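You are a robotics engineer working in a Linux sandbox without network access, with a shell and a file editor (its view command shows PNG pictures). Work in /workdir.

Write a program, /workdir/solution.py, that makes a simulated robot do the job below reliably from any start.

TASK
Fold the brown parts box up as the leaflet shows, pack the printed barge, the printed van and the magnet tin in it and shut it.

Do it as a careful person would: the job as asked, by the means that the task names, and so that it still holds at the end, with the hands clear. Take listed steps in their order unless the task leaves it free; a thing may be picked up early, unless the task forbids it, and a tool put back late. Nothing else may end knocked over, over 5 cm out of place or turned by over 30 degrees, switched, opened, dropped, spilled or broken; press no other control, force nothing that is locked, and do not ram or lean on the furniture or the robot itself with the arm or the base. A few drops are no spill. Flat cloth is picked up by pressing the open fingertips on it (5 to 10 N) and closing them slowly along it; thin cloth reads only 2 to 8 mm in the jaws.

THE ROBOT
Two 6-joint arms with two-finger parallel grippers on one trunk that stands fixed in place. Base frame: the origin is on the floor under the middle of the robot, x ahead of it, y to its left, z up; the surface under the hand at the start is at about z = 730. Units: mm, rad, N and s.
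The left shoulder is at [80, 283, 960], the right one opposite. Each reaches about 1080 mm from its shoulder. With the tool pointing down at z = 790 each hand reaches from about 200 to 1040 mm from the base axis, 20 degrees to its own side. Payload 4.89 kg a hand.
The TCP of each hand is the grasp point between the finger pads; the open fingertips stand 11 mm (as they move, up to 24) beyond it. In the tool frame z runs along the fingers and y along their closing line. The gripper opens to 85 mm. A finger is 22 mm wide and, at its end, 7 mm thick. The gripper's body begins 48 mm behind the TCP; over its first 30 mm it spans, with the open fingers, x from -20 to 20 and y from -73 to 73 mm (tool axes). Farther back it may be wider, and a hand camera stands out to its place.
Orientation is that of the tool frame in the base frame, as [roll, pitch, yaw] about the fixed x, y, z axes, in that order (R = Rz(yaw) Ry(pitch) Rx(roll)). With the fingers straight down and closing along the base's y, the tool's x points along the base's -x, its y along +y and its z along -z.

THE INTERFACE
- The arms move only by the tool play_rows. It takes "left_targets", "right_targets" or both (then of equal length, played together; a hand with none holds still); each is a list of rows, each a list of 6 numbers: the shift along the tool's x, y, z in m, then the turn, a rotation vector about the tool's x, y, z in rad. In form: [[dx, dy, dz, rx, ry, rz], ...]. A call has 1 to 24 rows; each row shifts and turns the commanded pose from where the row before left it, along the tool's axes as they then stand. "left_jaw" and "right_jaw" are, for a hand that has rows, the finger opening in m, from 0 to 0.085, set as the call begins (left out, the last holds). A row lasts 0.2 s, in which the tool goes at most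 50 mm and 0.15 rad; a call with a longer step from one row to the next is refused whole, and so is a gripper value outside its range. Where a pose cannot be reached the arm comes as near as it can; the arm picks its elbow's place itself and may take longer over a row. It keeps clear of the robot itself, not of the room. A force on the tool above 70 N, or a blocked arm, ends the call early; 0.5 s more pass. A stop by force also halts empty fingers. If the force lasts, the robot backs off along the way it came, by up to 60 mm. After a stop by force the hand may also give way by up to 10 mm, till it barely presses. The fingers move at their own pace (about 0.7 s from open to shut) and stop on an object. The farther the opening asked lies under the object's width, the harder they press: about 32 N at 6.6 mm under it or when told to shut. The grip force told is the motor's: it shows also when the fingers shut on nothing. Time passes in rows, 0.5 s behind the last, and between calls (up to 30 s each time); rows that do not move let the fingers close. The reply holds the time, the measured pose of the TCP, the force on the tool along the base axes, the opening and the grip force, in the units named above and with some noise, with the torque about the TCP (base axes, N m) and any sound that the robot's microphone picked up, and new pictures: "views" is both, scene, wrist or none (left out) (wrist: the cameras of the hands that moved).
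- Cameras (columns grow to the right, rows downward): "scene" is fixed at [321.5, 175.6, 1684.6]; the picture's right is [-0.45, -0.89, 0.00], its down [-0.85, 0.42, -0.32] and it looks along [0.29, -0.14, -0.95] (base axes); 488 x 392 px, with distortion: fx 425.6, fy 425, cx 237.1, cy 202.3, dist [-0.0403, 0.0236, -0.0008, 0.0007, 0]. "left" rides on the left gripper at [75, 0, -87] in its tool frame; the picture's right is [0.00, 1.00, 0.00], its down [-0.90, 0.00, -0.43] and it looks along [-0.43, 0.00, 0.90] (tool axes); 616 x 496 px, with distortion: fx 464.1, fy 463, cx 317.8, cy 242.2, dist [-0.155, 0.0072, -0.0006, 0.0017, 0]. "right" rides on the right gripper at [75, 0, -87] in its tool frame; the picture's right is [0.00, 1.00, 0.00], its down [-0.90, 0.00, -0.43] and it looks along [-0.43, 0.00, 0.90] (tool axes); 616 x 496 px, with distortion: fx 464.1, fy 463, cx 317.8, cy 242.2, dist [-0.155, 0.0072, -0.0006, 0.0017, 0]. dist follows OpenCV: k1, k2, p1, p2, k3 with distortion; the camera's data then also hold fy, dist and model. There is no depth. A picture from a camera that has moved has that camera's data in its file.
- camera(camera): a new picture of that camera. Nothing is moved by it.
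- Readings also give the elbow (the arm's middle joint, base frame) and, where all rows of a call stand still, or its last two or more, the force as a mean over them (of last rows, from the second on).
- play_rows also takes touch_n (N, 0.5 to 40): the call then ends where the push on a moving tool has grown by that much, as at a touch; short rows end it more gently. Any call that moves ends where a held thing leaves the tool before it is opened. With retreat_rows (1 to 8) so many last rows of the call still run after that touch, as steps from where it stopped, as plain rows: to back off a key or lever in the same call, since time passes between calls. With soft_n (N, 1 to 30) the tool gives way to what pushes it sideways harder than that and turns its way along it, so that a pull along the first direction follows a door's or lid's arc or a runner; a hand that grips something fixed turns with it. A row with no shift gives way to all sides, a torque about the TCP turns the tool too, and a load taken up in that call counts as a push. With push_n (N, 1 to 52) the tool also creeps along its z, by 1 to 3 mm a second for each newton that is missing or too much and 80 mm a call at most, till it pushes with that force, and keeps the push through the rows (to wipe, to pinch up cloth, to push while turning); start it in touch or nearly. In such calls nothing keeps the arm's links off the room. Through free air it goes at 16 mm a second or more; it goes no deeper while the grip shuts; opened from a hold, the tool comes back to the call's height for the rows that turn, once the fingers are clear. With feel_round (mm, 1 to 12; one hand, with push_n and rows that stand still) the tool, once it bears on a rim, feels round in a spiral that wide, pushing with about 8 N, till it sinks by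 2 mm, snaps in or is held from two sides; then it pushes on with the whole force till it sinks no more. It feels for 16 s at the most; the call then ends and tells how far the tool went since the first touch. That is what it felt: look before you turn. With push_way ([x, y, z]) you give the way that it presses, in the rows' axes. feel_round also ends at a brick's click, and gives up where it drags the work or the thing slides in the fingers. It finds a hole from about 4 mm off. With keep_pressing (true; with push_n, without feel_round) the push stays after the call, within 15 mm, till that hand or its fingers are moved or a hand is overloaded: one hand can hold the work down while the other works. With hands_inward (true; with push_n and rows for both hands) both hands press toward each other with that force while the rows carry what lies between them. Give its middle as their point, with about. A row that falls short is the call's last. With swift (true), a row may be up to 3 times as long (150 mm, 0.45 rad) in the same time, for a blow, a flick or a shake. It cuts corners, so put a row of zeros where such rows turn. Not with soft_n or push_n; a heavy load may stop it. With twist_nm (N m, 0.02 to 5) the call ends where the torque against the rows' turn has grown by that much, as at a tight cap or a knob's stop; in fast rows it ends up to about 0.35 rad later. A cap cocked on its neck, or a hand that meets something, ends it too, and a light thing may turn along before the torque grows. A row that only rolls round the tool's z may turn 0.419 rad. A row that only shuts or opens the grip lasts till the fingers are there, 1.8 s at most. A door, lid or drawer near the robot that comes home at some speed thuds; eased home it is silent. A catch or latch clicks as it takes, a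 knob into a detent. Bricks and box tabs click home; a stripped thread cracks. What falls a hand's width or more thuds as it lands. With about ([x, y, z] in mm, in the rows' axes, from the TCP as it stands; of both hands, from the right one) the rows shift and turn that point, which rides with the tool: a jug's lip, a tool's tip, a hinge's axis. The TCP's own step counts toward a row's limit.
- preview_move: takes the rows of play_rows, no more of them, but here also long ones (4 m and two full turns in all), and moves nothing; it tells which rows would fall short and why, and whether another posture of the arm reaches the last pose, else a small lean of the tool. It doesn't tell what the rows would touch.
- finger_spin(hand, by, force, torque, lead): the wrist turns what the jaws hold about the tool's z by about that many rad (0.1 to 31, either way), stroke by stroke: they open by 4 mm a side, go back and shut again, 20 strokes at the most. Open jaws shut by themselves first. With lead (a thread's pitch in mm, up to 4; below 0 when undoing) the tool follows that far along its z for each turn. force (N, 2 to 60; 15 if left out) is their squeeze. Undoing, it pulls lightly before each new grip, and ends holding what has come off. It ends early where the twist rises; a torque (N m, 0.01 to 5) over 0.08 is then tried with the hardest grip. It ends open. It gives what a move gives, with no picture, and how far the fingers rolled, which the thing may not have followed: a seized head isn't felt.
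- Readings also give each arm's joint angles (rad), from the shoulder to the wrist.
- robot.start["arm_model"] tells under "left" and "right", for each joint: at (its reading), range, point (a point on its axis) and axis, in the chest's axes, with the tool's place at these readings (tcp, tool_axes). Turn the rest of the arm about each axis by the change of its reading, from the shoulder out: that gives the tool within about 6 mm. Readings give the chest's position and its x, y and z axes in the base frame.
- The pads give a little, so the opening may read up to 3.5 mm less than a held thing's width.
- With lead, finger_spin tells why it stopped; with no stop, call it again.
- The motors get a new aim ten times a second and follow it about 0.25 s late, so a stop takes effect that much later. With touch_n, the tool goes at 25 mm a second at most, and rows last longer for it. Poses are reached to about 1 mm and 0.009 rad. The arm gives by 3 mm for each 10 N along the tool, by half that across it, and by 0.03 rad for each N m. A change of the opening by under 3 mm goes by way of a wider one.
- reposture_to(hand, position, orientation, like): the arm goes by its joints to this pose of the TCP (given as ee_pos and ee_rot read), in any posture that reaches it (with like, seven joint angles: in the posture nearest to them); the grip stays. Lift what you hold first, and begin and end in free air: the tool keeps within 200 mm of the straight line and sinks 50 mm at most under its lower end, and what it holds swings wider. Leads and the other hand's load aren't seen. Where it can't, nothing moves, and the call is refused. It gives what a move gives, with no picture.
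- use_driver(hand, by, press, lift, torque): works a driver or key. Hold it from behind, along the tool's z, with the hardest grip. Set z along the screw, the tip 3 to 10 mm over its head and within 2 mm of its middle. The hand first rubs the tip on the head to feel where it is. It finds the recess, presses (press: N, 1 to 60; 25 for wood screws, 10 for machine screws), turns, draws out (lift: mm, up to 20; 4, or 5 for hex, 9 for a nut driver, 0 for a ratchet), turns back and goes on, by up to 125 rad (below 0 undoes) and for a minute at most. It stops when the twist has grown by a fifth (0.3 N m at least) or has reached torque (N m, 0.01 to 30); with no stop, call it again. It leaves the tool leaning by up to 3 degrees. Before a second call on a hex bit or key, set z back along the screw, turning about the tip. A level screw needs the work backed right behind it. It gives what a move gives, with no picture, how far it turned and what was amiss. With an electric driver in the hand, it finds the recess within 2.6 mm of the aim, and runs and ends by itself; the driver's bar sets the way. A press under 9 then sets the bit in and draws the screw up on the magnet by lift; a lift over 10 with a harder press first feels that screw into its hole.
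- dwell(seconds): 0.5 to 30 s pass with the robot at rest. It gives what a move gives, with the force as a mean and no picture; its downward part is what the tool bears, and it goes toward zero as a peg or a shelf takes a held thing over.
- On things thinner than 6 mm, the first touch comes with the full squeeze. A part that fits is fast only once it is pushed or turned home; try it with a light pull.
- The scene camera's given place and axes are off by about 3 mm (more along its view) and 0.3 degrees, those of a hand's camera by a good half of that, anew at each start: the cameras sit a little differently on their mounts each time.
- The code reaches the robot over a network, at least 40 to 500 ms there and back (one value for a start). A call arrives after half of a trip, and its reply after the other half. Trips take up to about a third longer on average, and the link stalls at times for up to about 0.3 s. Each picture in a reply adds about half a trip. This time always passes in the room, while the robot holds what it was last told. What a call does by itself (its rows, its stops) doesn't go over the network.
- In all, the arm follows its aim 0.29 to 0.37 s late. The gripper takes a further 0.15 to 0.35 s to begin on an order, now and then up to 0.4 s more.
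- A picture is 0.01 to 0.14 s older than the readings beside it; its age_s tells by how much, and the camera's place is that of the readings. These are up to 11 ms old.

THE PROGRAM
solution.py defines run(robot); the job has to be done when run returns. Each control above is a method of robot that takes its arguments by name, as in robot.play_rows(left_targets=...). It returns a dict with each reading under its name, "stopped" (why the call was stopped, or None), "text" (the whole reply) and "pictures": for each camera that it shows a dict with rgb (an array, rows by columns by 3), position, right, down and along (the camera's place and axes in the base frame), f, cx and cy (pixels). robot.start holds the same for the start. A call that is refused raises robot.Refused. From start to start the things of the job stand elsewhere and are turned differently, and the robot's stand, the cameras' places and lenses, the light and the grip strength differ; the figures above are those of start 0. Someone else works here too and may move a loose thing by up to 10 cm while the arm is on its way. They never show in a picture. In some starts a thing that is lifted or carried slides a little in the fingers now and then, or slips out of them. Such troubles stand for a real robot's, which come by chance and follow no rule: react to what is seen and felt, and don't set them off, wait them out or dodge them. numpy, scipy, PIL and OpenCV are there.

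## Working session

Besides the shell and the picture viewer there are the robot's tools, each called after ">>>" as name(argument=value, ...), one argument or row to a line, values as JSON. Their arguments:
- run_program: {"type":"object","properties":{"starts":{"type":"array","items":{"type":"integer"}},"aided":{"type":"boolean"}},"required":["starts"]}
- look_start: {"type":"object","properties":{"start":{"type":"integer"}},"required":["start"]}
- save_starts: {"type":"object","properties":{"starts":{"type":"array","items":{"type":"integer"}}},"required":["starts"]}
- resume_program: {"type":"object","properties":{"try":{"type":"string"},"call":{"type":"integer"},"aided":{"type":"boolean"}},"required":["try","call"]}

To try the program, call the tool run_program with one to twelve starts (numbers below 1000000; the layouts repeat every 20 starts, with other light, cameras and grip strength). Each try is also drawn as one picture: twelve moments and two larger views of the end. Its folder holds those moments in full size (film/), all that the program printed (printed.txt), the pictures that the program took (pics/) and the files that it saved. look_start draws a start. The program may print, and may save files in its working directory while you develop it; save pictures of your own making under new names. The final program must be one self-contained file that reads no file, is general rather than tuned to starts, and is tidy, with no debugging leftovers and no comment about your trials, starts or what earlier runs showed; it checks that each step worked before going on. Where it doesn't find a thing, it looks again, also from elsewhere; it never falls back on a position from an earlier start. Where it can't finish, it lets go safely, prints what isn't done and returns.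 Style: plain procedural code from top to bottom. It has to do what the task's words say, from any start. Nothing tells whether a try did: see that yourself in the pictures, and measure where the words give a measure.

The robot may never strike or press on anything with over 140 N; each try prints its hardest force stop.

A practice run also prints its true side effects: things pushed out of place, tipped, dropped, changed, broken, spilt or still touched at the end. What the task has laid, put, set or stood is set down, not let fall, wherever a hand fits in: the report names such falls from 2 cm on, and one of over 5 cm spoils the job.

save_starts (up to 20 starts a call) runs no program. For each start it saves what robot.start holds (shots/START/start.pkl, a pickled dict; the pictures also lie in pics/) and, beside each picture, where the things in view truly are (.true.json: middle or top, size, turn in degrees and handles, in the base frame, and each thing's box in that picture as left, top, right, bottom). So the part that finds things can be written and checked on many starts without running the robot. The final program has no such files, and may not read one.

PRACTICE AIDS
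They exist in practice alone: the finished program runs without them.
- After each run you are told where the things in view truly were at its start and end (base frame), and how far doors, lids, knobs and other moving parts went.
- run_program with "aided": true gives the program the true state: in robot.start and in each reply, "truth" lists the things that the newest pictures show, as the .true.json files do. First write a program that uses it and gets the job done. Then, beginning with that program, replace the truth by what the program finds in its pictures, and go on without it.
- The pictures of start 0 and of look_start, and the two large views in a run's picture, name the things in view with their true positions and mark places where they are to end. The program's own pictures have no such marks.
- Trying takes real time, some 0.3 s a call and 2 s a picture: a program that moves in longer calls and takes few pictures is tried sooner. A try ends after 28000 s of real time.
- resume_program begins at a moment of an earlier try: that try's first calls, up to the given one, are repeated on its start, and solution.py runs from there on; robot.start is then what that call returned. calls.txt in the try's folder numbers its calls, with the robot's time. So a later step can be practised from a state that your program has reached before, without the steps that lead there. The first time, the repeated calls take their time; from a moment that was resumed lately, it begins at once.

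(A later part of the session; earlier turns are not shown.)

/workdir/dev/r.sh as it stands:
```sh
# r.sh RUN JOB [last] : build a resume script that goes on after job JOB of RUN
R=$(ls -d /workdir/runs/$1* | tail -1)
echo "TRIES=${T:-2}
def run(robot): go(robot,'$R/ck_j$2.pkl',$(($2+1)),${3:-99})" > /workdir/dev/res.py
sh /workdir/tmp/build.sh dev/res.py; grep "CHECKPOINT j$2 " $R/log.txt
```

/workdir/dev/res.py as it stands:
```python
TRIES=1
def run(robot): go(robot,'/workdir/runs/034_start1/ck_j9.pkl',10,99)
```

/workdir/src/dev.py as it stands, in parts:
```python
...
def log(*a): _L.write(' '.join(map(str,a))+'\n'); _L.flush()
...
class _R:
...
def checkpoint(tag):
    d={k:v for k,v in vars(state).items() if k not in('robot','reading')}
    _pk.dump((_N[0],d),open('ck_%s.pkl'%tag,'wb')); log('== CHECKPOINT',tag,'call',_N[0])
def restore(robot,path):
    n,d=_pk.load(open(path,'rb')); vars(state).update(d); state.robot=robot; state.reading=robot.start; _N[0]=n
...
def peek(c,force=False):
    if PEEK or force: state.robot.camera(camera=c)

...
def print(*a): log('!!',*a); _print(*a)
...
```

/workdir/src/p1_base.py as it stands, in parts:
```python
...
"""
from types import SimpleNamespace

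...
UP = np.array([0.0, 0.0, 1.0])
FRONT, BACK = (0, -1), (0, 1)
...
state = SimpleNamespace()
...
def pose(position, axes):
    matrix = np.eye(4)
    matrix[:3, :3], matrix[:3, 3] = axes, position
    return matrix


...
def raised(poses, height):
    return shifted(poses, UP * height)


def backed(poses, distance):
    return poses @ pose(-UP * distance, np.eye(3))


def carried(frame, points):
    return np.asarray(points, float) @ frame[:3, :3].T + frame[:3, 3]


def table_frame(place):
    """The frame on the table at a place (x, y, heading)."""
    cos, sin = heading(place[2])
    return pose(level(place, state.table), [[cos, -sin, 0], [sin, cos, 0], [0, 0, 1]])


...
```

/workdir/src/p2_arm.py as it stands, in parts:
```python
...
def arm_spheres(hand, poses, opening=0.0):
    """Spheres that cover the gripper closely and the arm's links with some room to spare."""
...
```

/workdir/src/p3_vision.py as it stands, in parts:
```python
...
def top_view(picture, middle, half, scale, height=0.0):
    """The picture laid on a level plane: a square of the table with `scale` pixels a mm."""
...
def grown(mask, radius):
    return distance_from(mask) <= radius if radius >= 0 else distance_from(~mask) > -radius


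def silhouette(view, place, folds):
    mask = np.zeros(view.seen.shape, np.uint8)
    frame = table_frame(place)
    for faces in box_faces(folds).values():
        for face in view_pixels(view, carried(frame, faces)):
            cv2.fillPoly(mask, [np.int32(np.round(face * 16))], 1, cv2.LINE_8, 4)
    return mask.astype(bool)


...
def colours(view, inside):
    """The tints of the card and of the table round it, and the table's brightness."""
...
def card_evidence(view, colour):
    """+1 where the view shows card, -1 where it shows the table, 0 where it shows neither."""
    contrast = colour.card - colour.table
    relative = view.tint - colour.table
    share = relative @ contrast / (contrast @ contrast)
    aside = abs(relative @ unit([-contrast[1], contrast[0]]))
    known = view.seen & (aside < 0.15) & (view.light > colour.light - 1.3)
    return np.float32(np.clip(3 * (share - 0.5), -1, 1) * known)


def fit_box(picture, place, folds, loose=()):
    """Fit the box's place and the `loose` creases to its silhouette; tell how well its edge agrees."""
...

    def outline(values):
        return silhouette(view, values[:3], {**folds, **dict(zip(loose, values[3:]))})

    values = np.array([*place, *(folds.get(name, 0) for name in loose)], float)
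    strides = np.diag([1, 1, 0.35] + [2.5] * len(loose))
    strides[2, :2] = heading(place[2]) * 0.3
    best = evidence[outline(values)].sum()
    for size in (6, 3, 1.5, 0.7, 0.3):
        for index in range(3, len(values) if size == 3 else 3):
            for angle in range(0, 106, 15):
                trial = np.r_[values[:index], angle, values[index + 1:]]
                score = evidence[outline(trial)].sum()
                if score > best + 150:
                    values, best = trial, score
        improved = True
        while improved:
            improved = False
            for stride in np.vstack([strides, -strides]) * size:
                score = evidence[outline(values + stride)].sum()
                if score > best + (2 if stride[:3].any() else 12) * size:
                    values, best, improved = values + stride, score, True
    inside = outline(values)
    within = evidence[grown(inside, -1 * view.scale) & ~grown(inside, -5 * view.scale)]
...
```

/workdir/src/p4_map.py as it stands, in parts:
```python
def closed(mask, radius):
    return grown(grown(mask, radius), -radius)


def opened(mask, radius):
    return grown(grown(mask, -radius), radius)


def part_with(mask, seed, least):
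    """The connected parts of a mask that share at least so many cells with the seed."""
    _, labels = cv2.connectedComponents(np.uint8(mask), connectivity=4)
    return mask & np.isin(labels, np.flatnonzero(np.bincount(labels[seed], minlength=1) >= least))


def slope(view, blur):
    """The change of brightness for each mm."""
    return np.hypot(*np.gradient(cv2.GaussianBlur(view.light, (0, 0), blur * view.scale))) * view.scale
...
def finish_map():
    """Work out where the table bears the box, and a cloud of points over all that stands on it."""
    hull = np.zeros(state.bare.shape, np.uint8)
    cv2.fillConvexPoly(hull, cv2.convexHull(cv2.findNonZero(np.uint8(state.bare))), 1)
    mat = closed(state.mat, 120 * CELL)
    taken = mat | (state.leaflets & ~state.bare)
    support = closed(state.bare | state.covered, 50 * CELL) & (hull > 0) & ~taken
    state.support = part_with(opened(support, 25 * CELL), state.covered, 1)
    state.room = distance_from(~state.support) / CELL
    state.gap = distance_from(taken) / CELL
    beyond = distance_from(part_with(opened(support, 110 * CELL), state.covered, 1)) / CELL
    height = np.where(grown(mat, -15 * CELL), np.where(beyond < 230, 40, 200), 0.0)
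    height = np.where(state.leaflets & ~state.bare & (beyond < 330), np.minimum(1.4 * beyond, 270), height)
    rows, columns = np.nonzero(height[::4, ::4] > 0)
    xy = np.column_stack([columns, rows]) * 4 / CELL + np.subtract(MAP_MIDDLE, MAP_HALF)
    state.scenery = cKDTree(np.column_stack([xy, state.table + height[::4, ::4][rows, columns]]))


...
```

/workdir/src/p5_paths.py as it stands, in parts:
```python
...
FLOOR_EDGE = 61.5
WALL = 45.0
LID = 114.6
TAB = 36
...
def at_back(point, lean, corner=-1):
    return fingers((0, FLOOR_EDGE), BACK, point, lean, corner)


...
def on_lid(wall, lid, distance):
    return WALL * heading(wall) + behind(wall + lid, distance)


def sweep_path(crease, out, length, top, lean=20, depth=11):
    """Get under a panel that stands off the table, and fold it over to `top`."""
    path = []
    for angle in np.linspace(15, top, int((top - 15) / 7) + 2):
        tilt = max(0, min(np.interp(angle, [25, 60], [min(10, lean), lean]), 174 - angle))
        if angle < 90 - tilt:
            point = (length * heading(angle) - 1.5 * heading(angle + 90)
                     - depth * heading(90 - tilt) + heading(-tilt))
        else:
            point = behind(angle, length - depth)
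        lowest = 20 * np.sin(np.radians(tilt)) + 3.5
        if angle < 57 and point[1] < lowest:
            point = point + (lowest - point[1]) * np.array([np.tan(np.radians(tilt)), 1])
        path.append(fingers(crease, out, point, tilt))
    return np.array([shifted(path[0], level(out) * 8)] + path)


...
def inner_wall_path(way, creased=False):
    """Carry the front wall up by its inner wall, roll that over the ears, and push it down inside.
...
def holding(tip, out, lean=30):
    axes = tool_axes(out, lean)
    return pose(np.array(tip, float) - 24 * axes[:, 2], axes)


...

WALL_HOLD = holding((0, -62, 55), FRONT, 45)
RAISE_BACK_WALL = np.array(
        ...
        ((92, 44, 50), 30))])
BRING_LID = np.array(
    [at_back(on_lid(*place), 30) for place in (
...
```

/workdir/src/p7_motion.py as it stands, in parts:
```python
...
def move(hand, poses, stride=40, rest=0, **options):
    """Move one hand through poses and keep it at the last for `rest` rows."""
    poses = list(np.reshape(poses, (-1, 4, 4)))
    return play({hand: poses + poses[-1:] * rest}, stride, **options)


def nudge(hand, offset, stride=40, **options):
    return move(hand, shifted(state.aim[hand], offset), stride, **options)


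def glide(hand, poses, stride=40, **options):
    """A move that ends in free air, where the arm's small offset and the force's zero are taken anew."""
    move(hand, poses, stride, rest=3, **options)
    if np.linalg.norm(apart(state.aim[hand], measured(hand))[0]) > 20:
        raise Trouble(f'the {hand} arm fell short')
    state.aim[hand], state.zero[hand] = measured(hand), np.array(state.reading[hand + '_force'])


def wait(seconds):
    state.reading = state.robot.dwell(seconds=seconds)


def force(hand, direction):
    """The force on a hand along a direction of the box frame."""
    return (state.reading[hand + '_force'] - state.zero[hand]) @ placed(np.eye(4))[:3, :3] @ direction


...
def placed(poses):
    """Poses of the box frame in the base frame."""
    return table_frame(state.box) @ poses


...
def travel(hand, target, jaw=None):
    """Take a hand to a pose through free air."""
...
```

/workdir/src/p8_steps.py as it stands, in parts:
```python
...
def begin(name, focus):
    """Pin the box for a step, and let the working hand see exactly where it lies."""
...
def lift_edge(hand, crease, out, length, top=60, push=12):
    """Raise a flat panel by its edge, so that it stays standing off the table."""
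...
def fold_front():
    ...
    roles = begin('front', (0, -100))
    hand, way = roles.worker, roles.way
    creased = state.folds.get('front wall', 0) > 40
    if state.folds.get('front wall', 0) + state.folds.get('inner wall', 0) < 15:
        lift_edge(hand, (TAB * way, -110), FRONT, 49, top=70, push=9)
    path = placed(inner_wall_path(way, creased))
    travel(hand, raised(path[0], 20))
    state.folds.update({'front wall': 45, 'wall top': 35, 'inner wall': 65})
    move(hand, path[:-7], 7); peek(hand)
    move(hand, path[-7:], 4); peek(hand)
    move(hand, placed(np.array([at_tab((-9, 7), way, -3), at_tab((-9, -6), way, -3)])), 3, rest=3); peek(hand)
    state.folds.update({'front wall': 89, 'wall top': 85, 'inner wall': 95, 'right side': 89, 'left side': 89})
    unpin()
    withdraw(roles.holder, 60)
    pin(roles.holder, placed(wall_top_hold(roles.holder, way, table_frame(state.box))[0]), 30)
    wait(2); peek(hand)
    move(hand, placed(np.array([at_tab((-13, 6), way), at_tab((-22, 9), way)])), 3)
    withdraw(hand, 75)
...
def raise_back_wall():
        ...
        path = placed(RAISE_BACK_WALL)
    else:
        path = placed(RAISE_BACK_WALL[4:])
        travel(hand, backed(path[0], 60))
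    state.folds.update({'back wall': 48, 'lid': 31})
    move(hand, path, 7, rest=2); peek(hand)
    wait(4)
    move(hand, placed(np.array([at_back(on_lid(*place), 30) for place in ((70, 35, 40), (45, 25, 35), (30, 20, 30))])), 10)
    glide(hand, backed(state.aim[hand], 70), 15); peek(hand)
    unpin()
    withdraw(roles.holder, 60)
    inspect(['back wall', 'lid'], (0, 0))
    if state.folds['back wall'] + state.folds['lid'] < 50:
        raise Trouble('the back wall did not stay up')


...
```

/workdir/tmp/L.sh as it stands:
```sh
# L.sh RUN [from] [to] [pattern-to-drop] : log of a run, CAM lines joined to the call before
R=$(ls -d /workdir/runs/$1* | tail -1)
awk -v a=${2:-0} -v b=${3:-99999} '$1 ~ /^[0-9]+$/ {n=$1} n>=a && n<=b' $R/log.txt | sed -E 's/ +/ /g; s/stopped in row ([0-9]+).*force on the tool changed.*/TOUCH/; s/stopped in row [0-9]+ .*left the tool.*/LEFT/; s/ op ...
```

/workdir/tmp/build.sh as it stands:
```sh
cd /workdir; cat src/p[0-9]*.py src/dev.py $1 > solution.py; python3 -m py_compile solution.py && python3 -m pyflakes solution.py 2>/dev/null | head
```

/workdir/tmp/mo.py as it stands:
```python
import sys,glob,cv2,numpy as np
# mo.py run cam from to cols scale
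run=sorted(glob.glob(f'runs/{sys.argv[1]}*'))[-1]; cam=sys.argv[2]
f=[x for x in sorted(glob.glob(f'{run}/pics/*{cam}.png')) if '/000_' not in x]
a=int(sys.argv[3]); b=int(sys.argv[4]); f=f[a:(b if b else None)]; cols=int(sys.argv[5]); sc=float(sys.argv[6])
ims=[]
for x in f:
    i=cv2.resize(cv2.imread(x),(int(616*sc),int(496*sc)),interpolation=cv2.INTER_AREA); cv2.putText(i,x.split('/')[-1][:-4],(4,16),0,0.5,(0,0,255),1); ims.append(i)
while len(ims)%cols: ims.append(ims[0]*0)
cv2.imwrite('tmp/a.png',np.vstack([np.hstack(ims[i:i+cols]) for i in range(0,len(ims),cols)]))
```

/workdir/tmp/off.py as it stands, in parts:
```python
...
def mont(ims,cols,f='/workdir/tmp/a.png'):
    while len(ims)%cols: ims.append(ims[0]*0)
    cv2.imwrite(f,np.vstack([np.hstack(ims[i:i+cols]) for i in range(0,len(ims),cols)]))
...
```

```bash
cd /workdir && python3 -c "
from PIL import Image
a=[Image.open('runs/036_start3/pics/%s.png'%n).resize((493,397)) for n in ('167_left','176_left','197_scene','200_left','204_right','211_left')]
W=Image.new('RGB',(1479,794))
for i,x in enumerate(a): W.paste(x,(493*(i%3),397*(i//3)))
W.save('tmp/a.png')"; for r in 20 2; do N=$(grep "CHECKPOINT j2" runs/036_start$r/log.txt | awk '{print $5}'); M=$(grep "CHECKPOINT j3" runs/036_start$r/log.txt | awk '{print $5}'); DROP='(l|r)be=[0-9-]+ ?' sh tmp/L.sh 036_start$r\$ $N $M 2>/dev/null | grep -E "fold_front|push_and" | head -20;  done; sed -i 's|runs/\$1\* |runs/$1 /workdir/runs/$1_* 2>/dev/null |' tmp/L.sh dev/r.sh; cat tmp/L.sh | head -2; head -2 dev/r.sh;  for r in 20 2; do N=$(grep "CHECKPOINT j2" runs/036_start$r/log.txt | awk '{print $5}'); M=$(grep "CHECKPOINT j3" runs/036_start$r/log.txt | awk '{print $5}'); DROP='(l|r)be=[0-9-]+ ?' sh tmp/L.sh 036_start$r $N $M | grep -E "fold_front|push_and|SEE" |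 head -22;  done
```

```text
# L.sh RUN [from] [to] [pattern-to-drop] : log of a run, CAM lines joined to the call before
R=$(ls -d /workdir/runs/$1 /workdir/runs/$1_* 2>/dev/null | tail -1)
# r.sh RUN JOB [last] : build a resume script that goes on after job JOB of RUN
R=$(ls -d /workdir/runs/$1 /workdir/runs/$1_* 2>/dev/null | tail -1)
 SEE left True err [ 1. -0.5] 0.3
 SEE right True err [-0.3 0.7] -0.0
114 lift_edge<fold_front r [ 36. -175.7 23.8] F[0.5 0.3 2.8] 
115 push_and_lift r [ 36.1 -170.9 24.1] F[ 0.2 -11.4 4.5] 
116 push_and_lift r [ 36. -139.2 66.9] F[ 0.6 -3. 2.2] 
117 lift_edge<fold_front r [ 36.9 -176.9 66.2] F[-0.2 -0. 0.4] 
119 fold_front r [ 35.7 -79.4 100.8] F[ 0.5 -2.2 2.8] 
120 fold_front r [ 35.4 -44.8 88.6] F[ 1.6 -0.5 2.5] 
121 fold_front r [ 37.4 -28.8 64.4] F[-2.9 8.6 60.5] 
122 fold_front r [ 36.4 -35. 26.6] F[-1.5 14.7 16.4] 
126 pin<fold_front l [-67.9 -57.6 83.3] F[ 0.2 -0.4 0.1] 
127 pin<fold_front l [-67.8 -57.2 74.1] F[-1.5 2.6 18.1] 
128 wait<fold_front l [-68. -55.7 68.2] F[-2.1 9.3 26.5] r [ 37.1 -38.5 26.7] F[-1. 4.1 19.1] op0.0 
129 fold_front r [ 36.7 -30.4 32. ] F[-0.2 -0.4 -0.6] 
132 fold_front r [ 36.1 -58.6 32.9] F[0.7 0.8 1.2] op32.0 
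133 fold_front r [ 36.1 -59.1 33.2] F[-0.1 -4.5 1.4] op18.4 
134 fold_front r [ 36.1 -60.6 33.1] F[-0.7 -8.7 2.7] op9.4 
135 fold_front r [ 36.2 -61. 32.9] F[-1.2 -0.2 -0.6] op22.3 heard: click, click
 SEE left True err [ 1.8 -1. ] 1.3
 SEE right True err [0.2 0.8] 0.4
 SEE right True err [-0.1 0.8] 0.4
140 lift_edge<fold_front r [ 35.4 -174. 23.8] F[-0. -1.2 2. ] 
141 push_and_lift r [ 36.8 -169.8 23.9] F[ 1.7 -9. 5. ] 
142 push_and_lift r [ 37.4 -138.2 68.5] F[ 1.2 -5. 6.3] 
143 lift_edge<fold_front r [ 36.5 -175.7 67.4] F[-0.6 0.7 -0.3] 
145 fold_front r [ 36. -80.1 101.8] F[-0.5 -1.3 2.2] 
146 fold_front r [ 36. -45.7 89.5] F[ 0.3 -1.1 3.3] 
147 fold_front r [ 35.9 -32.5 37.2] F[-0.2 7.5 6.1] 
148 fold_front r [ 36.1 -39.5 26.5] F[ 3.1 1.1 16.9] 
152 pin<fold_front l [-67.4 -57.3 83.9] F[0.2 0.3 1. ] 
153 pin<fold_front l [-67.5 -57.3 74. ] F[ 0.9 -1.6 20.9] 
154 wait<fold_front l [-67.6 -57.1 73.8] F[ 0.6 -3.4 30.5] r [ 35.8 -39.5 26.5] F[ 2.8 3.3 18. ] op0.0 
155 fold_front r [ 36.2 -29.8 34.1] F[-0.2 0.2 -0.4] heard: click, click
158 fold_front r [ 36.6 -57.7 31.9] F[0.5 0.3 0.4] op31.8 
159 fold_front r [ 36.4 -58.1 32.2] F[ 0.1 -0.1 -0.2] op14.0 
160 fold_front r [ 36.2 -57.5 31.4] F[-0.1 2.5 0.3] op9.6 
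161 fold_front r [ 36.2 -58. 31.6] F[ 0.3 0.7 -0.6] op22.1 
162 fold_front r [ 36.5 -58.4 32.1] F[0.3 0.4 0.7] op14.0 
163 fold_front r [ 36. -57.4 32.4] F[-0.5 1.1 1. ] op9.5 
164 fold_front r [ 36. -57.7 32.6] F[ 0. 0. -0.2] op21.9 
165 fold_front r [ 37.1 -57.8 31.6] F[ 0.7 -0.8 -0.6] op13.8 
```

View /workdir/tmp/a.png

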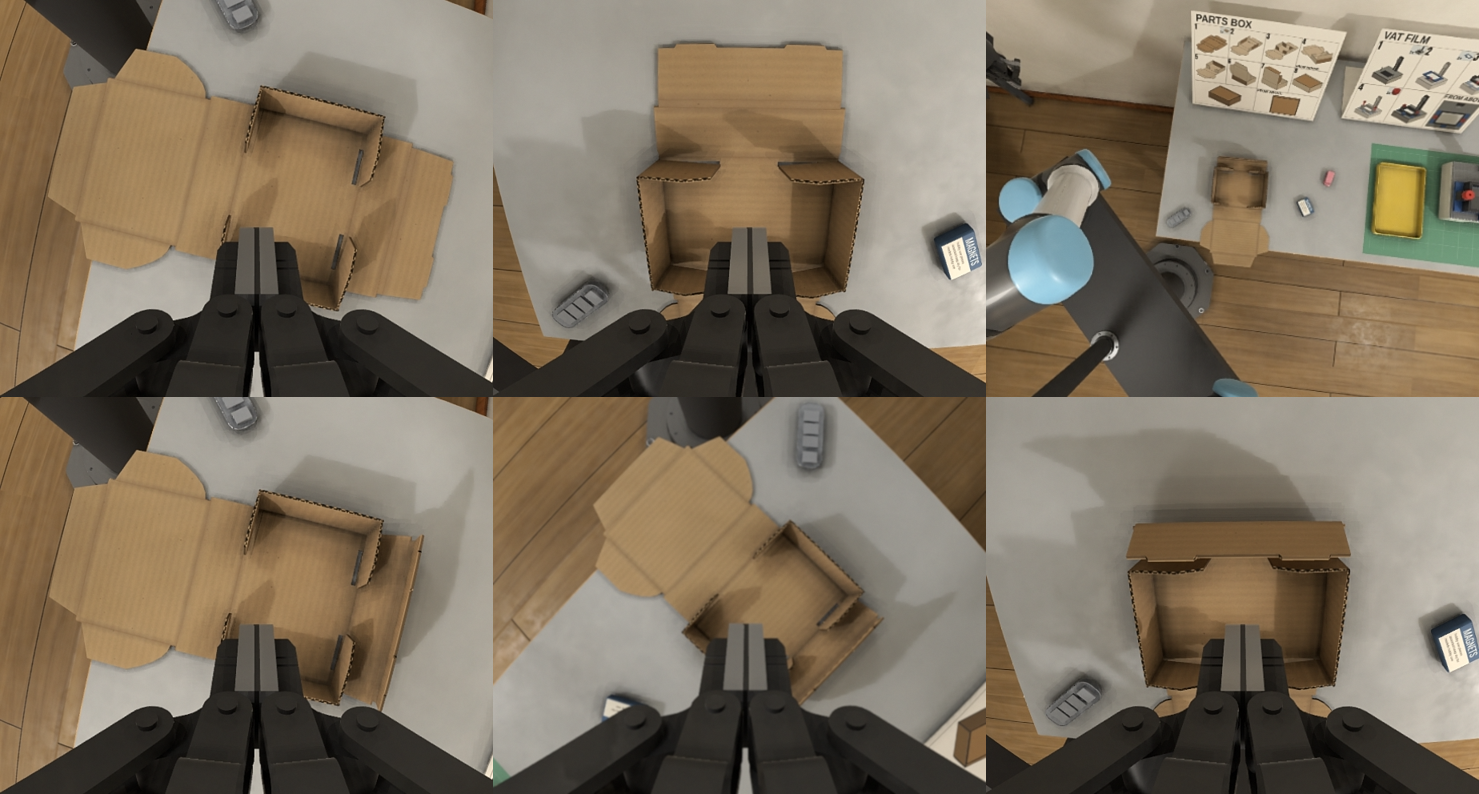

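```bash
cd /workdir && DROP='(l|r)fe=[0-9-]+ ?|fw=[0-9]+ |iw=[0-9]+ |wt=[0-9]+ ?|[lr]s=[0-9]+ ' sh tmp/L.sh 036_start20 255 329 | grep -v -E "^ ITEMS" | cut -c1-150 | head -78
```

```text
 | lbe=90 llw=98 lf=32 rbe=87 rlw=98
 fit 0.87 [612.1 31.2 5.7] {'f': 28} 0.2s
 SEE left True err [ 1.1 -0.8] 0.7
== CHECKPOINT j6 call 255
256 glide l [-258. 477.2 319.9] F[0.7 0.1 0. ] 
257 glide r [ 0.3 -116.1 119.5] F[ 0.6 0. -0.7] 
258 glide r [ 0.3 -116.2 119.6] F[ 0.6 0.4 -0.7] 
259 pin r [ 0.9 -79.3 72.1] F[-0.6 -0.8 -0.3] 
260 pin r [ 2.3 -81. 60.3] F[-1.7 -5.1 13.8] 
261 glide l [ 0.6 150.7 232.5] F[-0. -0.1 0.7] | lbe=90 rbe=87 rlw=98
 fit 0.68 [612.7 30.5 5.6] {} 0.1s
 fit 0.69 [612.5 30. 5.5] {} 0.1s
 fit 0.22 [605.4 211.9 178.1] {} 0.1s
 SEE left True err [ 1.5 -3. ] 0.5
263 glide l [ -1.5 274.1 78.3] F[ 1.2 -0.4 0.4] 
264 glide<raise_back_wall l [ 1.4 276. 32.9] F[-0.6 0.5 0.2] 
265 raise_back_wall l [ 0.5 235.7 50.3] F[1.3 2.9 0.4] 
266 raise_back_wall l [ 0.9 235. 34.6] F[0.2 7.4 4.1] 
267 touch_table<raise_back_wall l [ 0.5 235.3 33.6] F[0.2 7.1 0.3] TOUCH
268 push_and_lift<raise_back_wall l [ -0.3 231.8 34.4] F[ 2.3 14.1 0.9] 
269 push_and_lift<raise_back_wall l [ 0. 175.9 130.7] F[0.5 2.8 3. ] 
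270 raise_back_wall l [ 2.7 169.1 125.4] F[0.2 3.7 6.6] stopped in row 11 (left hand): the force on the tool passed its limit at 80 N (the readings ar
!! raise_back_wall: stopped in row 11 (left hand): the force on the tool passed its limit at 80 N (the readings are from after the stop); the commande
271 glide<let_go l [ 1.8 217.7 198.6] F[ 0.8 -0.1 -0.9] 
272 glide r [ 4. -82.8 77.8] F[0.2 0.4 0.1] 
273 glide<let_go r [ 3. -147.1 140.2] F[-0.1 0.5 0.2] 
274 glide l [-258.4 476.7 318.1] F[1.2 0.2 1.4] 
275 glide r [-349.2 -477.2 318.8] F[-0.3 0.4 0.4] 
276 glide r [-349.2 -477.2 318.7] F[-0.1 0.3 0.3] | lf=61
 fit 0.67 [613. 36.4 6.1] {'bw': 22, 'l': 16} 0.2s
 SEE scene True err [1. 1.4] 1.1
278 glide l [ 25.1 20.9 268.4] F[ 0.1 -0.3 0.1] | lbe=90 lf=61 rbe=87 rlw=98
 fit 0.73 [615.3 28.9 6.1] {'bw': -2, 'l': 32} 0.2s
 fit 0.35 [598.7 207.5 180.3] {'bw': 8, 'l': -14} 0.3s
 fit 0.74 [614.9 30.9 6. ] {'bw': -1, 'l': 34} 0.2s
 SEE left True err [ 2.9 -4.1] 1.1
280 glide l [-252.4 481.4 321.1] F[-0.7 -0.3 0.2] 
281 glide r [ -0.3 -115. 121.4] F[-0.2 -0.2 -0.3] 
282 glide r [ -0.3 -115.2 121.5] F[ 0.5 -0.9 -0.6] 
283 pin r [ 0.2 -78.9 71.9] F[ 0.4 0.5 -0.3] 
284 pin r [ 0.9 -79.9 58. ] F[-1. -2.8 7.8] 
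285 glide l [ -0.5 149.4 230.1] F[0.1 0.8 0.6] | lbe=90 lf=61 rbe=87
 fit 0.75 [613.1 41.6 5.8] {} 0.2s
 fit 0.74 [611.6 41.4 5. ] {} 0.2s
 fit 0.36 [600.1 181.4 187.1] {} 0.2s
 SEE left True err [1.1 1.6] 0.8
287 glide l [ -0.2 176.2 75. ] F[-0.7 0.1 0.4] 
288 raise_back_wall l [-1. 86.9 95.5] F[-0.2 -0.3 -0.5] 
289 raise_back_wall l [-1.3 46.1 99.7] F[ 0. 0.4 -0.4] 
290 wait<raise_back_wall l [-1.3 46.2 99.7] F[-1.2 -0.3 -0.2] r [ 1.7 -90. 38.8] F[ 0.5 -1.3 -0.9] op0.2 
291 raise_back_wall l [ -0.8 142.5 61.8] F[ 0.2 -0.7 0.4] 
292 glide<raise_back_wall l [ -1.7 177.2 122.5] F[ 0.9 -0.8 0. ] 
293 glide r [ 0.8 -89.8 62.4] F[ 0.4 -0. 0.6] 
294 glide r [ 0.4 -89.7 120.8] F[-0.1 0.3 -0.3] 
295 glide r [-352.7 -489.7 318.4] F[-0.2 -0.5 -0.2] 
296 glide r [-352.6 -489.8 318.4] F[0.1 1. 0.3] 
297 glide l [ 23.9 -1.5 264.7] F[ 0.7 -0.1 -0.2] 
298 glide l [ 26. -18.3 269.6] F[0.8 0.4 0.2] | bw=-1 lbe=90 rbe=87 rlw=98
 fit 0.75 [613.1 37.8 5.8] {'bw': 18, 'l': -14} 0.3s
 fit 0.34 [595. 217.6 183.3] {'bw': 10, 'l': 1} 0.3s
 fit 0.26 [603.9 125.6 4.7] {'bw': 63, 'l': 30} 0.2s
 SEE left True err [ 1.1 -2.2] -0.2
!! raise_back_wall: the back wall did not stay up
300 glide l [-257.7 470.4 323.9] F[-0.2 1.2 -0.6] | lf=60
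 fit 0.56 [612.3 37.8 5.8] {'bw': 26, 'l': 3} 0.2s
 SEE scene True err [ 0.3 -2.2] -0.2
302 glide l [ 27.2 24.5 268.5] F[0.8 0. 0.7] | bw=-1 lbe=90 rbe=87 rlw=98
 fit 0.68 [615.3 31.2 6.4] {'bw': 10, 'l': 3} 0.2s
 fit 0.42 [596.3 215.4 183.8] {'bw': 18, 'l': 2} 0.2s
 fit 0.65 [614.2 32.7 6. ] {'bw': 10, 'l': -1} 0.2s
 SEE left True err [ 3.3 -8.8] 0.4
304 glide l [-253.4 477.1 319.5] F[-0.3 0.2 0.6] 
305 glide r [ 1.3 -116.1 122.2] F[ 0.1 -0.2 -0.2] 
306 glide r [ 1.2 -116.1 122.3] F[-0.3 -0.2 0.7] 
307 pin r [ -1.1 -78.4 72.6] F[-0.3 0. 0.3] 
308 pin r [ -0.7 -78.8 55.4] F[0.3 0.1 0.2] 
309 glide l [ -1.4 147.1 228.6] F[-0.6 0.4 0.8] | lbe=90 lf=60 rbe=87
 fit 0.63 [614.5 23.6 5.5] {} 0.2s
```

```bash
cd /workdir
python3 - <<'E'
p='src/p3_vision.py'; s=open(p).read()
s=s.replace('''    """+1 where the view shows card, -1 where it shows the table, 0 where it shows neither."""''','''    """+1 where the view shows card, -1 where it shows the table, 0 where it shows neither.

    Beyond the table's edge nothing counts, for the floor has the card's colour.
    """''')
s=s.replace('''    return np.float32(np.clip(3 * (share - 0.5), -1, 1) * known)''','''    table = opened(known & (share < 0.3) & (view.light > colour.light - 0.45), 7 * view.scale)
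    return np.float32(np.clip(3 * (share - 0.5), -1, 1) * (known & hull(table)))''')
s=s.replace('''def silhouette(view''','''def closed(mask, radius):
    return grown(grown(mask, radius), -radius)


def opened(mask, radius):
    return grown(grown(mask, -radius), radius)


def hull(mask):
    filled = np.zeros(mask.shape, np.uint8)
    if mask.any():
        cv2.fillConvexPoly(filled, cv2.convexHull(cv2.findNonZero(np.uint8(mask))), 1)
    return filled > 0


def silhouette(view''')
open(p,'w').write(s)
p='src/p4_map.py'; s=open(p).read()
s=s[s.index('def part_with'):]
s=s.replace('''    hull = np.zeros(state.bare.shape, np.uint8)
    cv2.fillConvexPoly(hull, cv2.convexHull(cv2.findNonZero(np.uint8(state.bare))), 1)
''','').replace('& (hull > 0) &','& hull(state.bare) &')
open(p,'w').write(s)
p='src/p5_paths.py'; s=open(p).read()
s=s.replace("[min(10, lean), lean]","[lean - 10, lean]")
a=s.index("WALL_HOLD ="); b=s.index("BRING_LID =")
s=s[:a]+'''WALL_HOLD = holding((0, -52.5, 62), FRONT, 45)
RAISE_BACK_WALL = np.array(
    [*sweep_path((0, FLOOR_EDGE + WALL), BACK, LID, 66, lean=38, depth=14)]
    + [at_back(on_lid(*place), lean) for place, lean in (
        ((0, 70, 50), 38), ((0, 72, 20), 40), ((5, 65, 20), 40), ((20, 52, 24), 38), ((40, 45, 30), 34),
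        ((60, 42, 36), 30), ((80, 42, 43), 30), ((92, 44, 50), 30))])
LEAVE_BACK_WALL = np.array([at_back(on_lid(*place), 30) for place in ((70, 35, 40), (45, 25, 35), (30, 20, 30))])
'''+s[b:]
open(p,'w').write(s)
p='src/p8_steps.py'; s=open(p).read()
a=s.index("        peek(hand)\n        path = placed(RAISE_BACK_WALL)"); b=s.index("    glide(hand, backed(state.aim[hand], 70), 15); peek")
s=s[:a]+'''        nudge(hand, placed(np.eye(4))[:3, :3] @ (0, 75, 0), 10)
        state.folds['lid'] = 28
    path = placed(RAISE_BACK_WALL)
    travel(hand, backed(path[0], 40)); peek(hand)
    state.folds.update({'back wall': 48, 'lid': 31})
    move(hand, path, 7, rest=2); peek(hand)
    wait(4)
    move(hand, placed(LEAVE_BACK_WALL), 10)
'''+s[b:]
open(p,'w').write(s)
E
cat > dev/x1.py <<'E'
def run(robot):
    robot=_R(robot); restore(robot,'/workdir/runs/036_start3/ck_j2.pkl')
    try:
        roles = begin('front', (0, -100)); hand, way = roles.worker, roles.way
        lift_edge(hand, (TAB * way, -110), FRONT, 49, top=70, push=9)
        path = placed(inner_wall_path(way))
        travel(hand, raised(path[0], 20))
        state.roles=roles; checkpoint('a')
        move(hand, path[:5], 7)
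        for p in path[5:]:
            move(hand,p,4,rest=2); peek(hand,True)
            if force(hand,UP)>35: break
    except Exception: log(_tb.format_exc())
E
sh tmp/build.sh dev/x1.py
```

```text
(no output)
```

>>> resume_program(
  try="036_start3",
  call=133,
  aided=true,
)

```text
start 3: the program ran to its end; ended at 505 s after 33 calls; force stops 0; side effects: order box is still touched; order box inner is still touched; picture: runs/037_start3/film.png
truly, at the start (base frame, mm): brown parts box middle [586.0, 196.0, 731.0], turned 136.0 degrees; printed barge middle [324.0, 181.0, 739.0], turned 177.0 degrees; brown parts box inside top [585.0, 195.0, 733.0], turned 136.0 degrees; printed van middle [803.0, -25.0, 739.0], turned -148.0 degrees; magnet tin middle [677.0, -3.0, 738.0], turned -104.0 degrees; parts box leaflet middle [813.0, 381.0, 863.0], turned -46.0 degrees; brown parts box inner wall middle [680.0, 295.0, 731.0], turned to 0.0 degrees (shut 90.0, open 0.0); brown parts box wall top middle [662.0, 276.0, 731.0], turned to -0.0 degrees (shut 90.0, open 0.0); brown parts box right front ear middle [571.0, 331.0, 731.0], turned to -0.0 degrees (shut 90.0, open 0.0); brown parts box front wall middle [644.0, 257.0, 731.0], turned to -0.0 degrees (shut 90.0, open 0.0); brown parts box left lid wing middle [540.0, 11.0, 731.0], turned to 0.0 degrees (shut 90.0, open 0.0); brown parts box lid flap middle [422.0, 24.0, 731.0], turned to 0.0 degrees (shut 90.0, open 0.0); brown parts box left front ear middle [721.0, 187.0, 731.0], turned to -0.0 degrees (shut 90.0, open 0.0); brown parts box left back ear middle [604.0, 64.0, 731.0], turned to 0.0 degrees (shut 90.0, open 0.0); brown parts box lid middle [474.0, 78.0,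 731.0], turned to -0.0 degrees (shut 90.0, open 0.0); brown parts box right side middle [511.0, 268.0, 731.0], turned to 0.0 degrees (shut 90.0, open 0.0)
truly, at the end (base frame, mm): brown parts box middle [543.0, 133.0, 731.0], turned 137.0 degrees; printed barge middle [324.0, 181.0, 739.0], turned 177.0 degrees; brown parts box inside top [542.0, 131.0, 733.0], turned 137.0 degrees; printed van middle [803.0, -25.0, 739.0], turned -148.0 degrees; magnet tin middle [679.0, -51.0, 738.0], turned -105.0 degrees; brown parts box inner wall middle [565.0, 155.0, 780.0], turned to 40.6 degrees (shut 90.0, open 0.0); brown parts box back wall middle [485.0, 71.0, 731.0], turned to 0.3 degrees (shut 90.0, open 0.0); brown parts box wall top middle [582.0, 173.0, 779.0], turned to 47.1 degrees (shut 90.0, open 0.0); brown parts box right front ear middle [529.0, 206.0, 757.0], turned to 121.8 degrees (shut 90.0, open 0.0); brown parts box left back ear middle [546.0, 49.0, 757.0], turned to 88.0 degrees (shut 90.0, open 0.0); brown parts box right back ear middle [459.0, 131.0, 757.0], turned to 88.7 degrees (shut 90.0, open 0.0); brown parts box front wall middle [584.0, 176.0, 754.0], turned to 93.7 degrees (shut 90.0, open 0.0); brown parts box right side middle [482.0, 191.0, 754.0], turned to 81.6 degrees (shut 90.0, open 0.0); brown parts box left side middle [605.0, 74.0, 754.0], turned to 81.8 degrees (shut 90.0, open 0.0); brown parts box left front ear middle [618.0, 125.0, 757.0], turned to 116.2 degrees (shut 90.0, open 0.0); brown parts box lid middle [431.0, 14.0, 732.0], turned to -0.2 degrees (shut 90.0, open 0.0)
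truly, parts that move: brown parts box inner wall turns from 90 (shut) to 0 (open) degrees: 0 at the start, 0 to 55.7 on the way, 40.6 at the end; brown parts box wall top turns from 90 (shut) to 0 (open) degrees: -0 at the start, -0 to 47.1 on the way, 47.1 at the end; brown parts box right front ear turns from 90 (shut) to 0 (open) degrees: -0 at the start, -22.3 to 167.8 on the way, 121.8 at the end; brown parts box front wall turns from 90 (shut) to 0 (open) degrees: -0 at the start, -0 to 95 on the way, 93.7 at the end; brown parts box left lid wing turns from 90 (shut) to 0 (open) degrees: 0 at the start, 0 to 0.1 on the way, 0.1 at the end; brown parts box lid flap turns from 90 (shut) to 0 (open) degrees: 0 at the start, 0 to 0 on the way, -0 at the end; brown parts box left front ear turns from 90 (shut) to 0 (open) degrees: -0 at the start, -13.3 to 166.6 on the way, 116.2 at the end; brown parts box left back ear turns from 90 (shut) to 0 (open) degrees: 0 at the start, -13.2 to 164.6 on the way, 88 at the end
```

```bash
cd /workdir; DROP='(l|r)be=[0-9-]+ ?' sh tmp/L.sh 037 140 999; python3 tmp/mo.py 037 left -8 0 4 0.6
```

```text
140 glide l [ 0.2 -102.8 230.7] F[0.9 0.2 0.1] | lfe=89 ls=75 rfe=90 rs=78
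 fit 0.95 [543. 131.8 136.9] {} 0.3s
 SEE left True err [-0. -1.2] 0.9
142 glide l [ 34.5 -174.9 89.2] F[-0. -0.3 0.1] 
143 glide<lift_edge l [ 35.6 -174.7 32.1] F[-0. -0.6 0.7] 
144 touch_table<lift_edge l [ 36.6 -175.2 24.2] F[ 0.1 -0.4 -0.4] TOUCH
145 lift_edge l [ 36.9 -175.8 23.9] F[0.5 0.2 1.6] 
146 push_and_lift<lift_edge l [ 36.6 -171. 24. ] F[ -0.1 -11.5 1.6] 
147 push_and_lift<lift_edge l [ 35.9 -140. 66.8] F[ 0.5 -4.8 1.1] 
148 lift_edge l [ 35.7 -177.3 65.2] F[-0.1 -0.9 0.3] 
== CHECKPOINT a call 149
150 l [ 36.5 -135.5 77.2] F[-0.6 -2. -2. ] 
151 l [ 37.1 -114.8 92.8] F[-0.7 -2.9 -0.8] | fw=39 iw=39 lfe=89 ls=75 rfe=90 rs=78 wt=16
153 l [ 36.6 -92.2 100.7] F[ 1.2 -1.5 0.8] | fw=56 iw=40 lfe=89 ls=75 rfe=90 rs=78 wt=16
155 l [ 37. -67. 99.8] F[-1.2 -1. 2.2] | fw=74 iw=42 lfe=89 ls=75 rfe=90 rs=78 wt=16
157 l [ 36.9 -45.5 88.7] F[0.3 0.1 4.2] | fw=93 iw=44 lfe=101 ls=76 rfe=104 rs=78 wt=18
159 l [ 36.8 -39.9 81. ] F[ 1. -5.8 8.8] | fw=95 iw=51 lfe=111 ls=76 rfe=120 rs=78 wt=26
161 l [ 36.7 -39.5 78.1] F[ 4.4 -4.7 20.2] | fw=95 iw=56 lfe=112 ls=78 rfe=118 rs=78 wt=28
163 l [ 36.5 -38.8 76.2] F[ 7. -4.1 29.2] | fw=94 iw=48 lfe=114 ls=80 rfe=120 rs=80 wt=38
165 l [ 36.5 -37.9 75.1] F[ 11.3 -15.4 40.8] | fw=94 iw=41 lfe=116 ls=82 rfe=122 rs=82 wt=47
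```

```bash
cd /workdir; for r in 036_start20 036_start2 036_start3 036_start4 037_start3 035_start1; do echo $r; ls -l --time-style=+%H:%M:%S runs/$r/solution.py runs/$r/ck_* runs/$r/log.txt runs/$r/film.png | awk '{printf "%s %s; ", $6, $7}' | sed "s|runs/$r/||g"; echo; done; nproc; uptime; head -5 runs/036_start2/calls.txt; tail -3 runs/036_start2/calls.txt; ps aux --sort=-%cpu | head -5
```

```text
036_start20
17:18:42 ck_j0.pkl; 17:24:56 ck_j1.pkl; 18:03:28 ck_j10.pkl; 17:29:42 ck_j2.pkl; 17:34:35 ck_j3.pkl; 17:42:42 ck_j4.pkl; 17:46:24 ck_j5.pkl; 17:48:55 ck_j6.pkl; 17:58:42 ck_j7.pkl; 18:00:14 ck_j8.pkl; 18:01:42 ck_j9.pkl; 00:00:00 film.png; 18:12:10 log.txt; 17:17:08 solution.py; 
036_start2
17:18:48 ck_j0.pkl; 17:30:15 ck_j1.pkl; 17:58:54 ck_j10.pkl; 18:02:43 ck_j11.pkl; 17:34:58 ck_j2.pkl; 17:40:17 ck_j3.pkl; 17:44:45 ck_j4.pkl; 17:47:58 ck_j5.pkl; 17:50:31 ck_j6.pkl; 17:54:23 ck_j7.pkl; 17:55:50 ck_j8.pkl; 17:57:33 ck_j9.pkl; 00:00:00 film.png; 18:02:56 log.txt; 17:17:10 solution.py; 
036_start3
17:18:41 ck_j0.pkl; 17:28:56 ck_j1.pkl; 17:33:53 ck_j2.pkl; 00:00:00 film.png; 17:41:48 log.txt; 17:17:09 solution.py; 
036_start4
00:00:00 film.png; 17:28:34 log.txt; 17:17:10 solution.py; 
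037_start3
18:43:26 ck_a.pkl; 00:00:00 film.png; 18:45:01 log.txt; 18:22:30 solution.py; 
035_start1
17:09:01 ck_j10.pkl; 00:00:00 film.png; 17:12:07 log.txt; 16:52:38 solution.py; 
2
 18:47:59 up  5:44,  0 users,  load average: 0.05, 0.03, 0.01
1 2.4 s play_rows
2 6.5 s play_rows
3 8.2 s play_rows
4 11.6 s play_rows
5 11.6 s camera
349 1112.2 s play_rows
350 1113.3 s play_rows
351 1113.4 s camera
USER       PID %CPU %MEM    VSZ   RSS TTY      STAT START   TIME COMMAND
root         1  0.2  0.3  65948 13340 ?        S<Ll 13:03   0:54 /process_api --firecracker-init --addr 0.0.0.0:2024 --max-ws-buffer-size 32768 --block-local-connections --log-vsock-port 5002 --control-vsock-port 5001 --listen-vsock-port 2024 --tcp-readiness-only --auth-required
root      4385  0.2  0.0      0     0 ?        I    18:41   0:00 [kdamond.0]
root      4397  0.0  0.0      0     0 ?        I    18:46   0:00 [kworker/1:0-events]ls: cannot access 'runs/036_start4/ck_*': No such file or directory
```

```bash
cd /workdir
cat runs/036_start3/pics/200_left.json | head -c 700; ls runs/036_start3/pics | grep -c true; cat >> tmp/off.py <<'E'

from PIL import Image
def loadpic(run,name,jaw=0):
    j=json.load(open(f'/workdir/runs/{run}/pics/{name}.json')); j['rgb']=np.array(Image.open(f'/workdir/runs/{run}/pics/{name}.png').convert('RGB'))
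    j['name']=cam=name.split('_')[1]; j['position']=np.array(j['position'],float); j['arms']=[]
    if cam!='scene':
        M=np.array([[0,1,0],[-0.9,0,-0.43],[-0.43,0,0.9]]); A=np.array([j['right'],j['down'],j['along']])
        U,_,V=np.linalg.svd(A.T@M); Rm=U@V
        P=pose(j['position']-Rm@(75,0,-87),Rm); C,R,_=arm_spheres(cam,P[None],jaw); j['arms']=[(c,r+4) for c,r in zip(C[0],R)]
    return j
def load(run,j):
    n,d=pickle.load(open(f'/workdir/runs/{run}/ck_{j}.pkl','rb')); vars(state).update(d)
E
cat > tmp/t9.py <<'E'
exec(open('/workdir/tmp/off.py').read())
state.table=730.
p=loadpic('036_start4','010_right'); r=fit_box(p,np.array([577.4,-153.3,324.2]),{}); print(r.agreement,r.place,'true 579 -155 324')
p=loadpic('036_start4','007_scene'); r=fit_box(p,np.array([577.4,-153.3,324.2]),{}); print(r.agreement,r.place,'true 579 -155 324')
load('036_start3','j2'); print(state.box,state.folds,state.mounts)
for n in ('167_left','197_scene','200_left','204_right','211_left'):
    p=loadpic('036_start3',n); p['position']=p['position']+state.mounts[p['name']]@[p['right'],p['down']]
    f=dict(state.folds)
    if n!='167_left': f.update({'front wall':45,'wall top':35,'inner wall':65})
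    for loose in ((),('front wall','inner wall')):
        r=fit_box(p,state.box,f,loose); print(n,'%.2f'%r.agreement,r.place,[round(r.folds.get(k,0)) for k in loose],'true 543.5 133 137')
E
python3 tmp/t9.py
```

```text
{"position": [515.6, 103.2, 1111.0], "right": [0.4986, 0.8668, -0.0036], "down": [0.8668, -0.4986, 0.0054], "along": [0.0028, -0.0058, -1.0], "f": 464.1, "cx": 317.8, "cy": 242.2, "fy": 463.0, "dist": [-0.155, 0.0072, -0.0006, 0.0017, 0], "model": "radial", "age_s": 0.112}0
0.9310425 [ 577.  -153.   323.7] true 579 -155 324
0.8385966 [ 578.8 -151.3  324.1] true 579 -155 324
[541.3 130.  136.8] {'right side': np.float64(78.0), 'right front ear': np.float64(90.0), 'right back ear': np.float64(94.25), 'left side': np.float64(78.0), 'left front ear': np.float64(90.0), 'left back ear': np.float64(90.0)} {'scene': array([0.5, 4.4]), 'left': array([-1.7,  0.2]), 'right': array([ 0.3, -2.1])}
167_left 0.93 [541.5 130.6 136.5] [] true 543.5 133 137
167_left 0.94 [540.9 129.8 136.4] [0, 4] true 543.5 133 137
197_scene 0.55 [543.1 131.8 136.8] [] true 543.5 133 137
197_scene 0.55 [543.1 131.8 136.8] [45, 65] true 543.5 133 137
200_left 0.53 [545.7 130.1 135.8] [] true 543.5 133 137
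200_left 0.74 [543.3 128.8 136. ] [15, 60] true 543.5 133 137
204_right 0.58 [542.  128.2 136.3] [] true 543.5 133 137
204_right 0.67 [542.  128.2 136.3] [34, 65] true 543.5 133 137
211_left 0.46 [541.3 132.3 136.8] [] true 543.5 133 137
211_left 0.46 [541.3 132.1 136.9] [43, 62] true 543.5 133 137
```

```bash
cd /workdir && python3 - <<'E'
p='src/p3_vision.py'; s=open(p).read()
old=s[s.index("        for index in range(3, len(values) if size == 3 else 3):"):s.index("        improved = True")]
s=s.replace(old,'''        for angles in product(range(0, 106, 15), repeat=len(loose)) if size == 3 else ():
            trial = np.r_[values[:3], angles]
            score = evidence[outline(trial)].sum()
            if score > best and score > unchanged + 150:
                values, best = trial, score
''').replace("    for size in (6, 3, 1.5, 0.7, 0.3):\n","    for size in (6, 3, 1.5, 0.7, 0.3):\n        unchanged = best\n")
open(p,'w').write(s)
p='src/p1_base.py'; s=open(p).read()
s=s.replace("from types import","from itertools import product\nfrom types import")
open(p,'w').write(s)
E
sed -i "s/'wall top':35/'wall top':20/" tmp/t9.py; cat >> tmp/t9.py <<'E'
ims=[]
for n in ('200_left','204_right','211_left'):
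    p=loadpic('036_start3',n); p['position']=p['position']+state.mounts[p['name']]@[p['right'],p['down']]
    f.update({'front wall':48,'wall top':9,'inner wall':49,'left side':83,'right side':82}); pl=np.array([543.5,133,137])
    v=top_view(p,carried(table_frame(pl),(0,0,0)),230,1.0); sil=silhouette(v,pl,f); e=card_evidence(v,colours(v,sil))
    im=np.dstack([(e*100+128).astype(np.uint8)]*3); im[sil&~grown(sil,-1)]=(0,0,255); ims.append(im)
    r=fit_box(p,pl,f); print('true folds',r.agreement,r.place)
mont(ims,3)
E
python3 tmp/t9.py | tail -13
```

```text
167_left 0.93 [541.5 130.6 136.5] [] true 543.5 133 137
167_left 0.94 [540.9 129.8 136.4] [0, 4] true 543.5 133 137
197_scene 0.56 [541.3 131.8 136.8] [] true 543.5 133 137
197_scene 0.56 [541.3 131.8 136.8] [45, 65] true 543.5 133 137
200_left 0.60 [545.3 131.2 136.3] [] true 543.5 133 137
200_left 0.74 [541.8 129.7 136.7] [29, 60] true 543.5 133 137
204_right 0.65 [543.  129.  136.3] [] true 543.5 133 137
204_right 0.69 [542.  128.2 136.3] [59, 15] true 543.5 133 137
211_left 0.61 [543.8 130.2 137.1] [] true 543.5 133 137
211_left 0.61 [542.2 131.  137.1] [45, 39] true 543.5 133 137
true folds 0.82377017 [542.6 131.3 136.7]
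true folds 0.74733776 [541.8 129.7 136.5]
true folds 0.93290806 [543.3 133.1 137.2]
```

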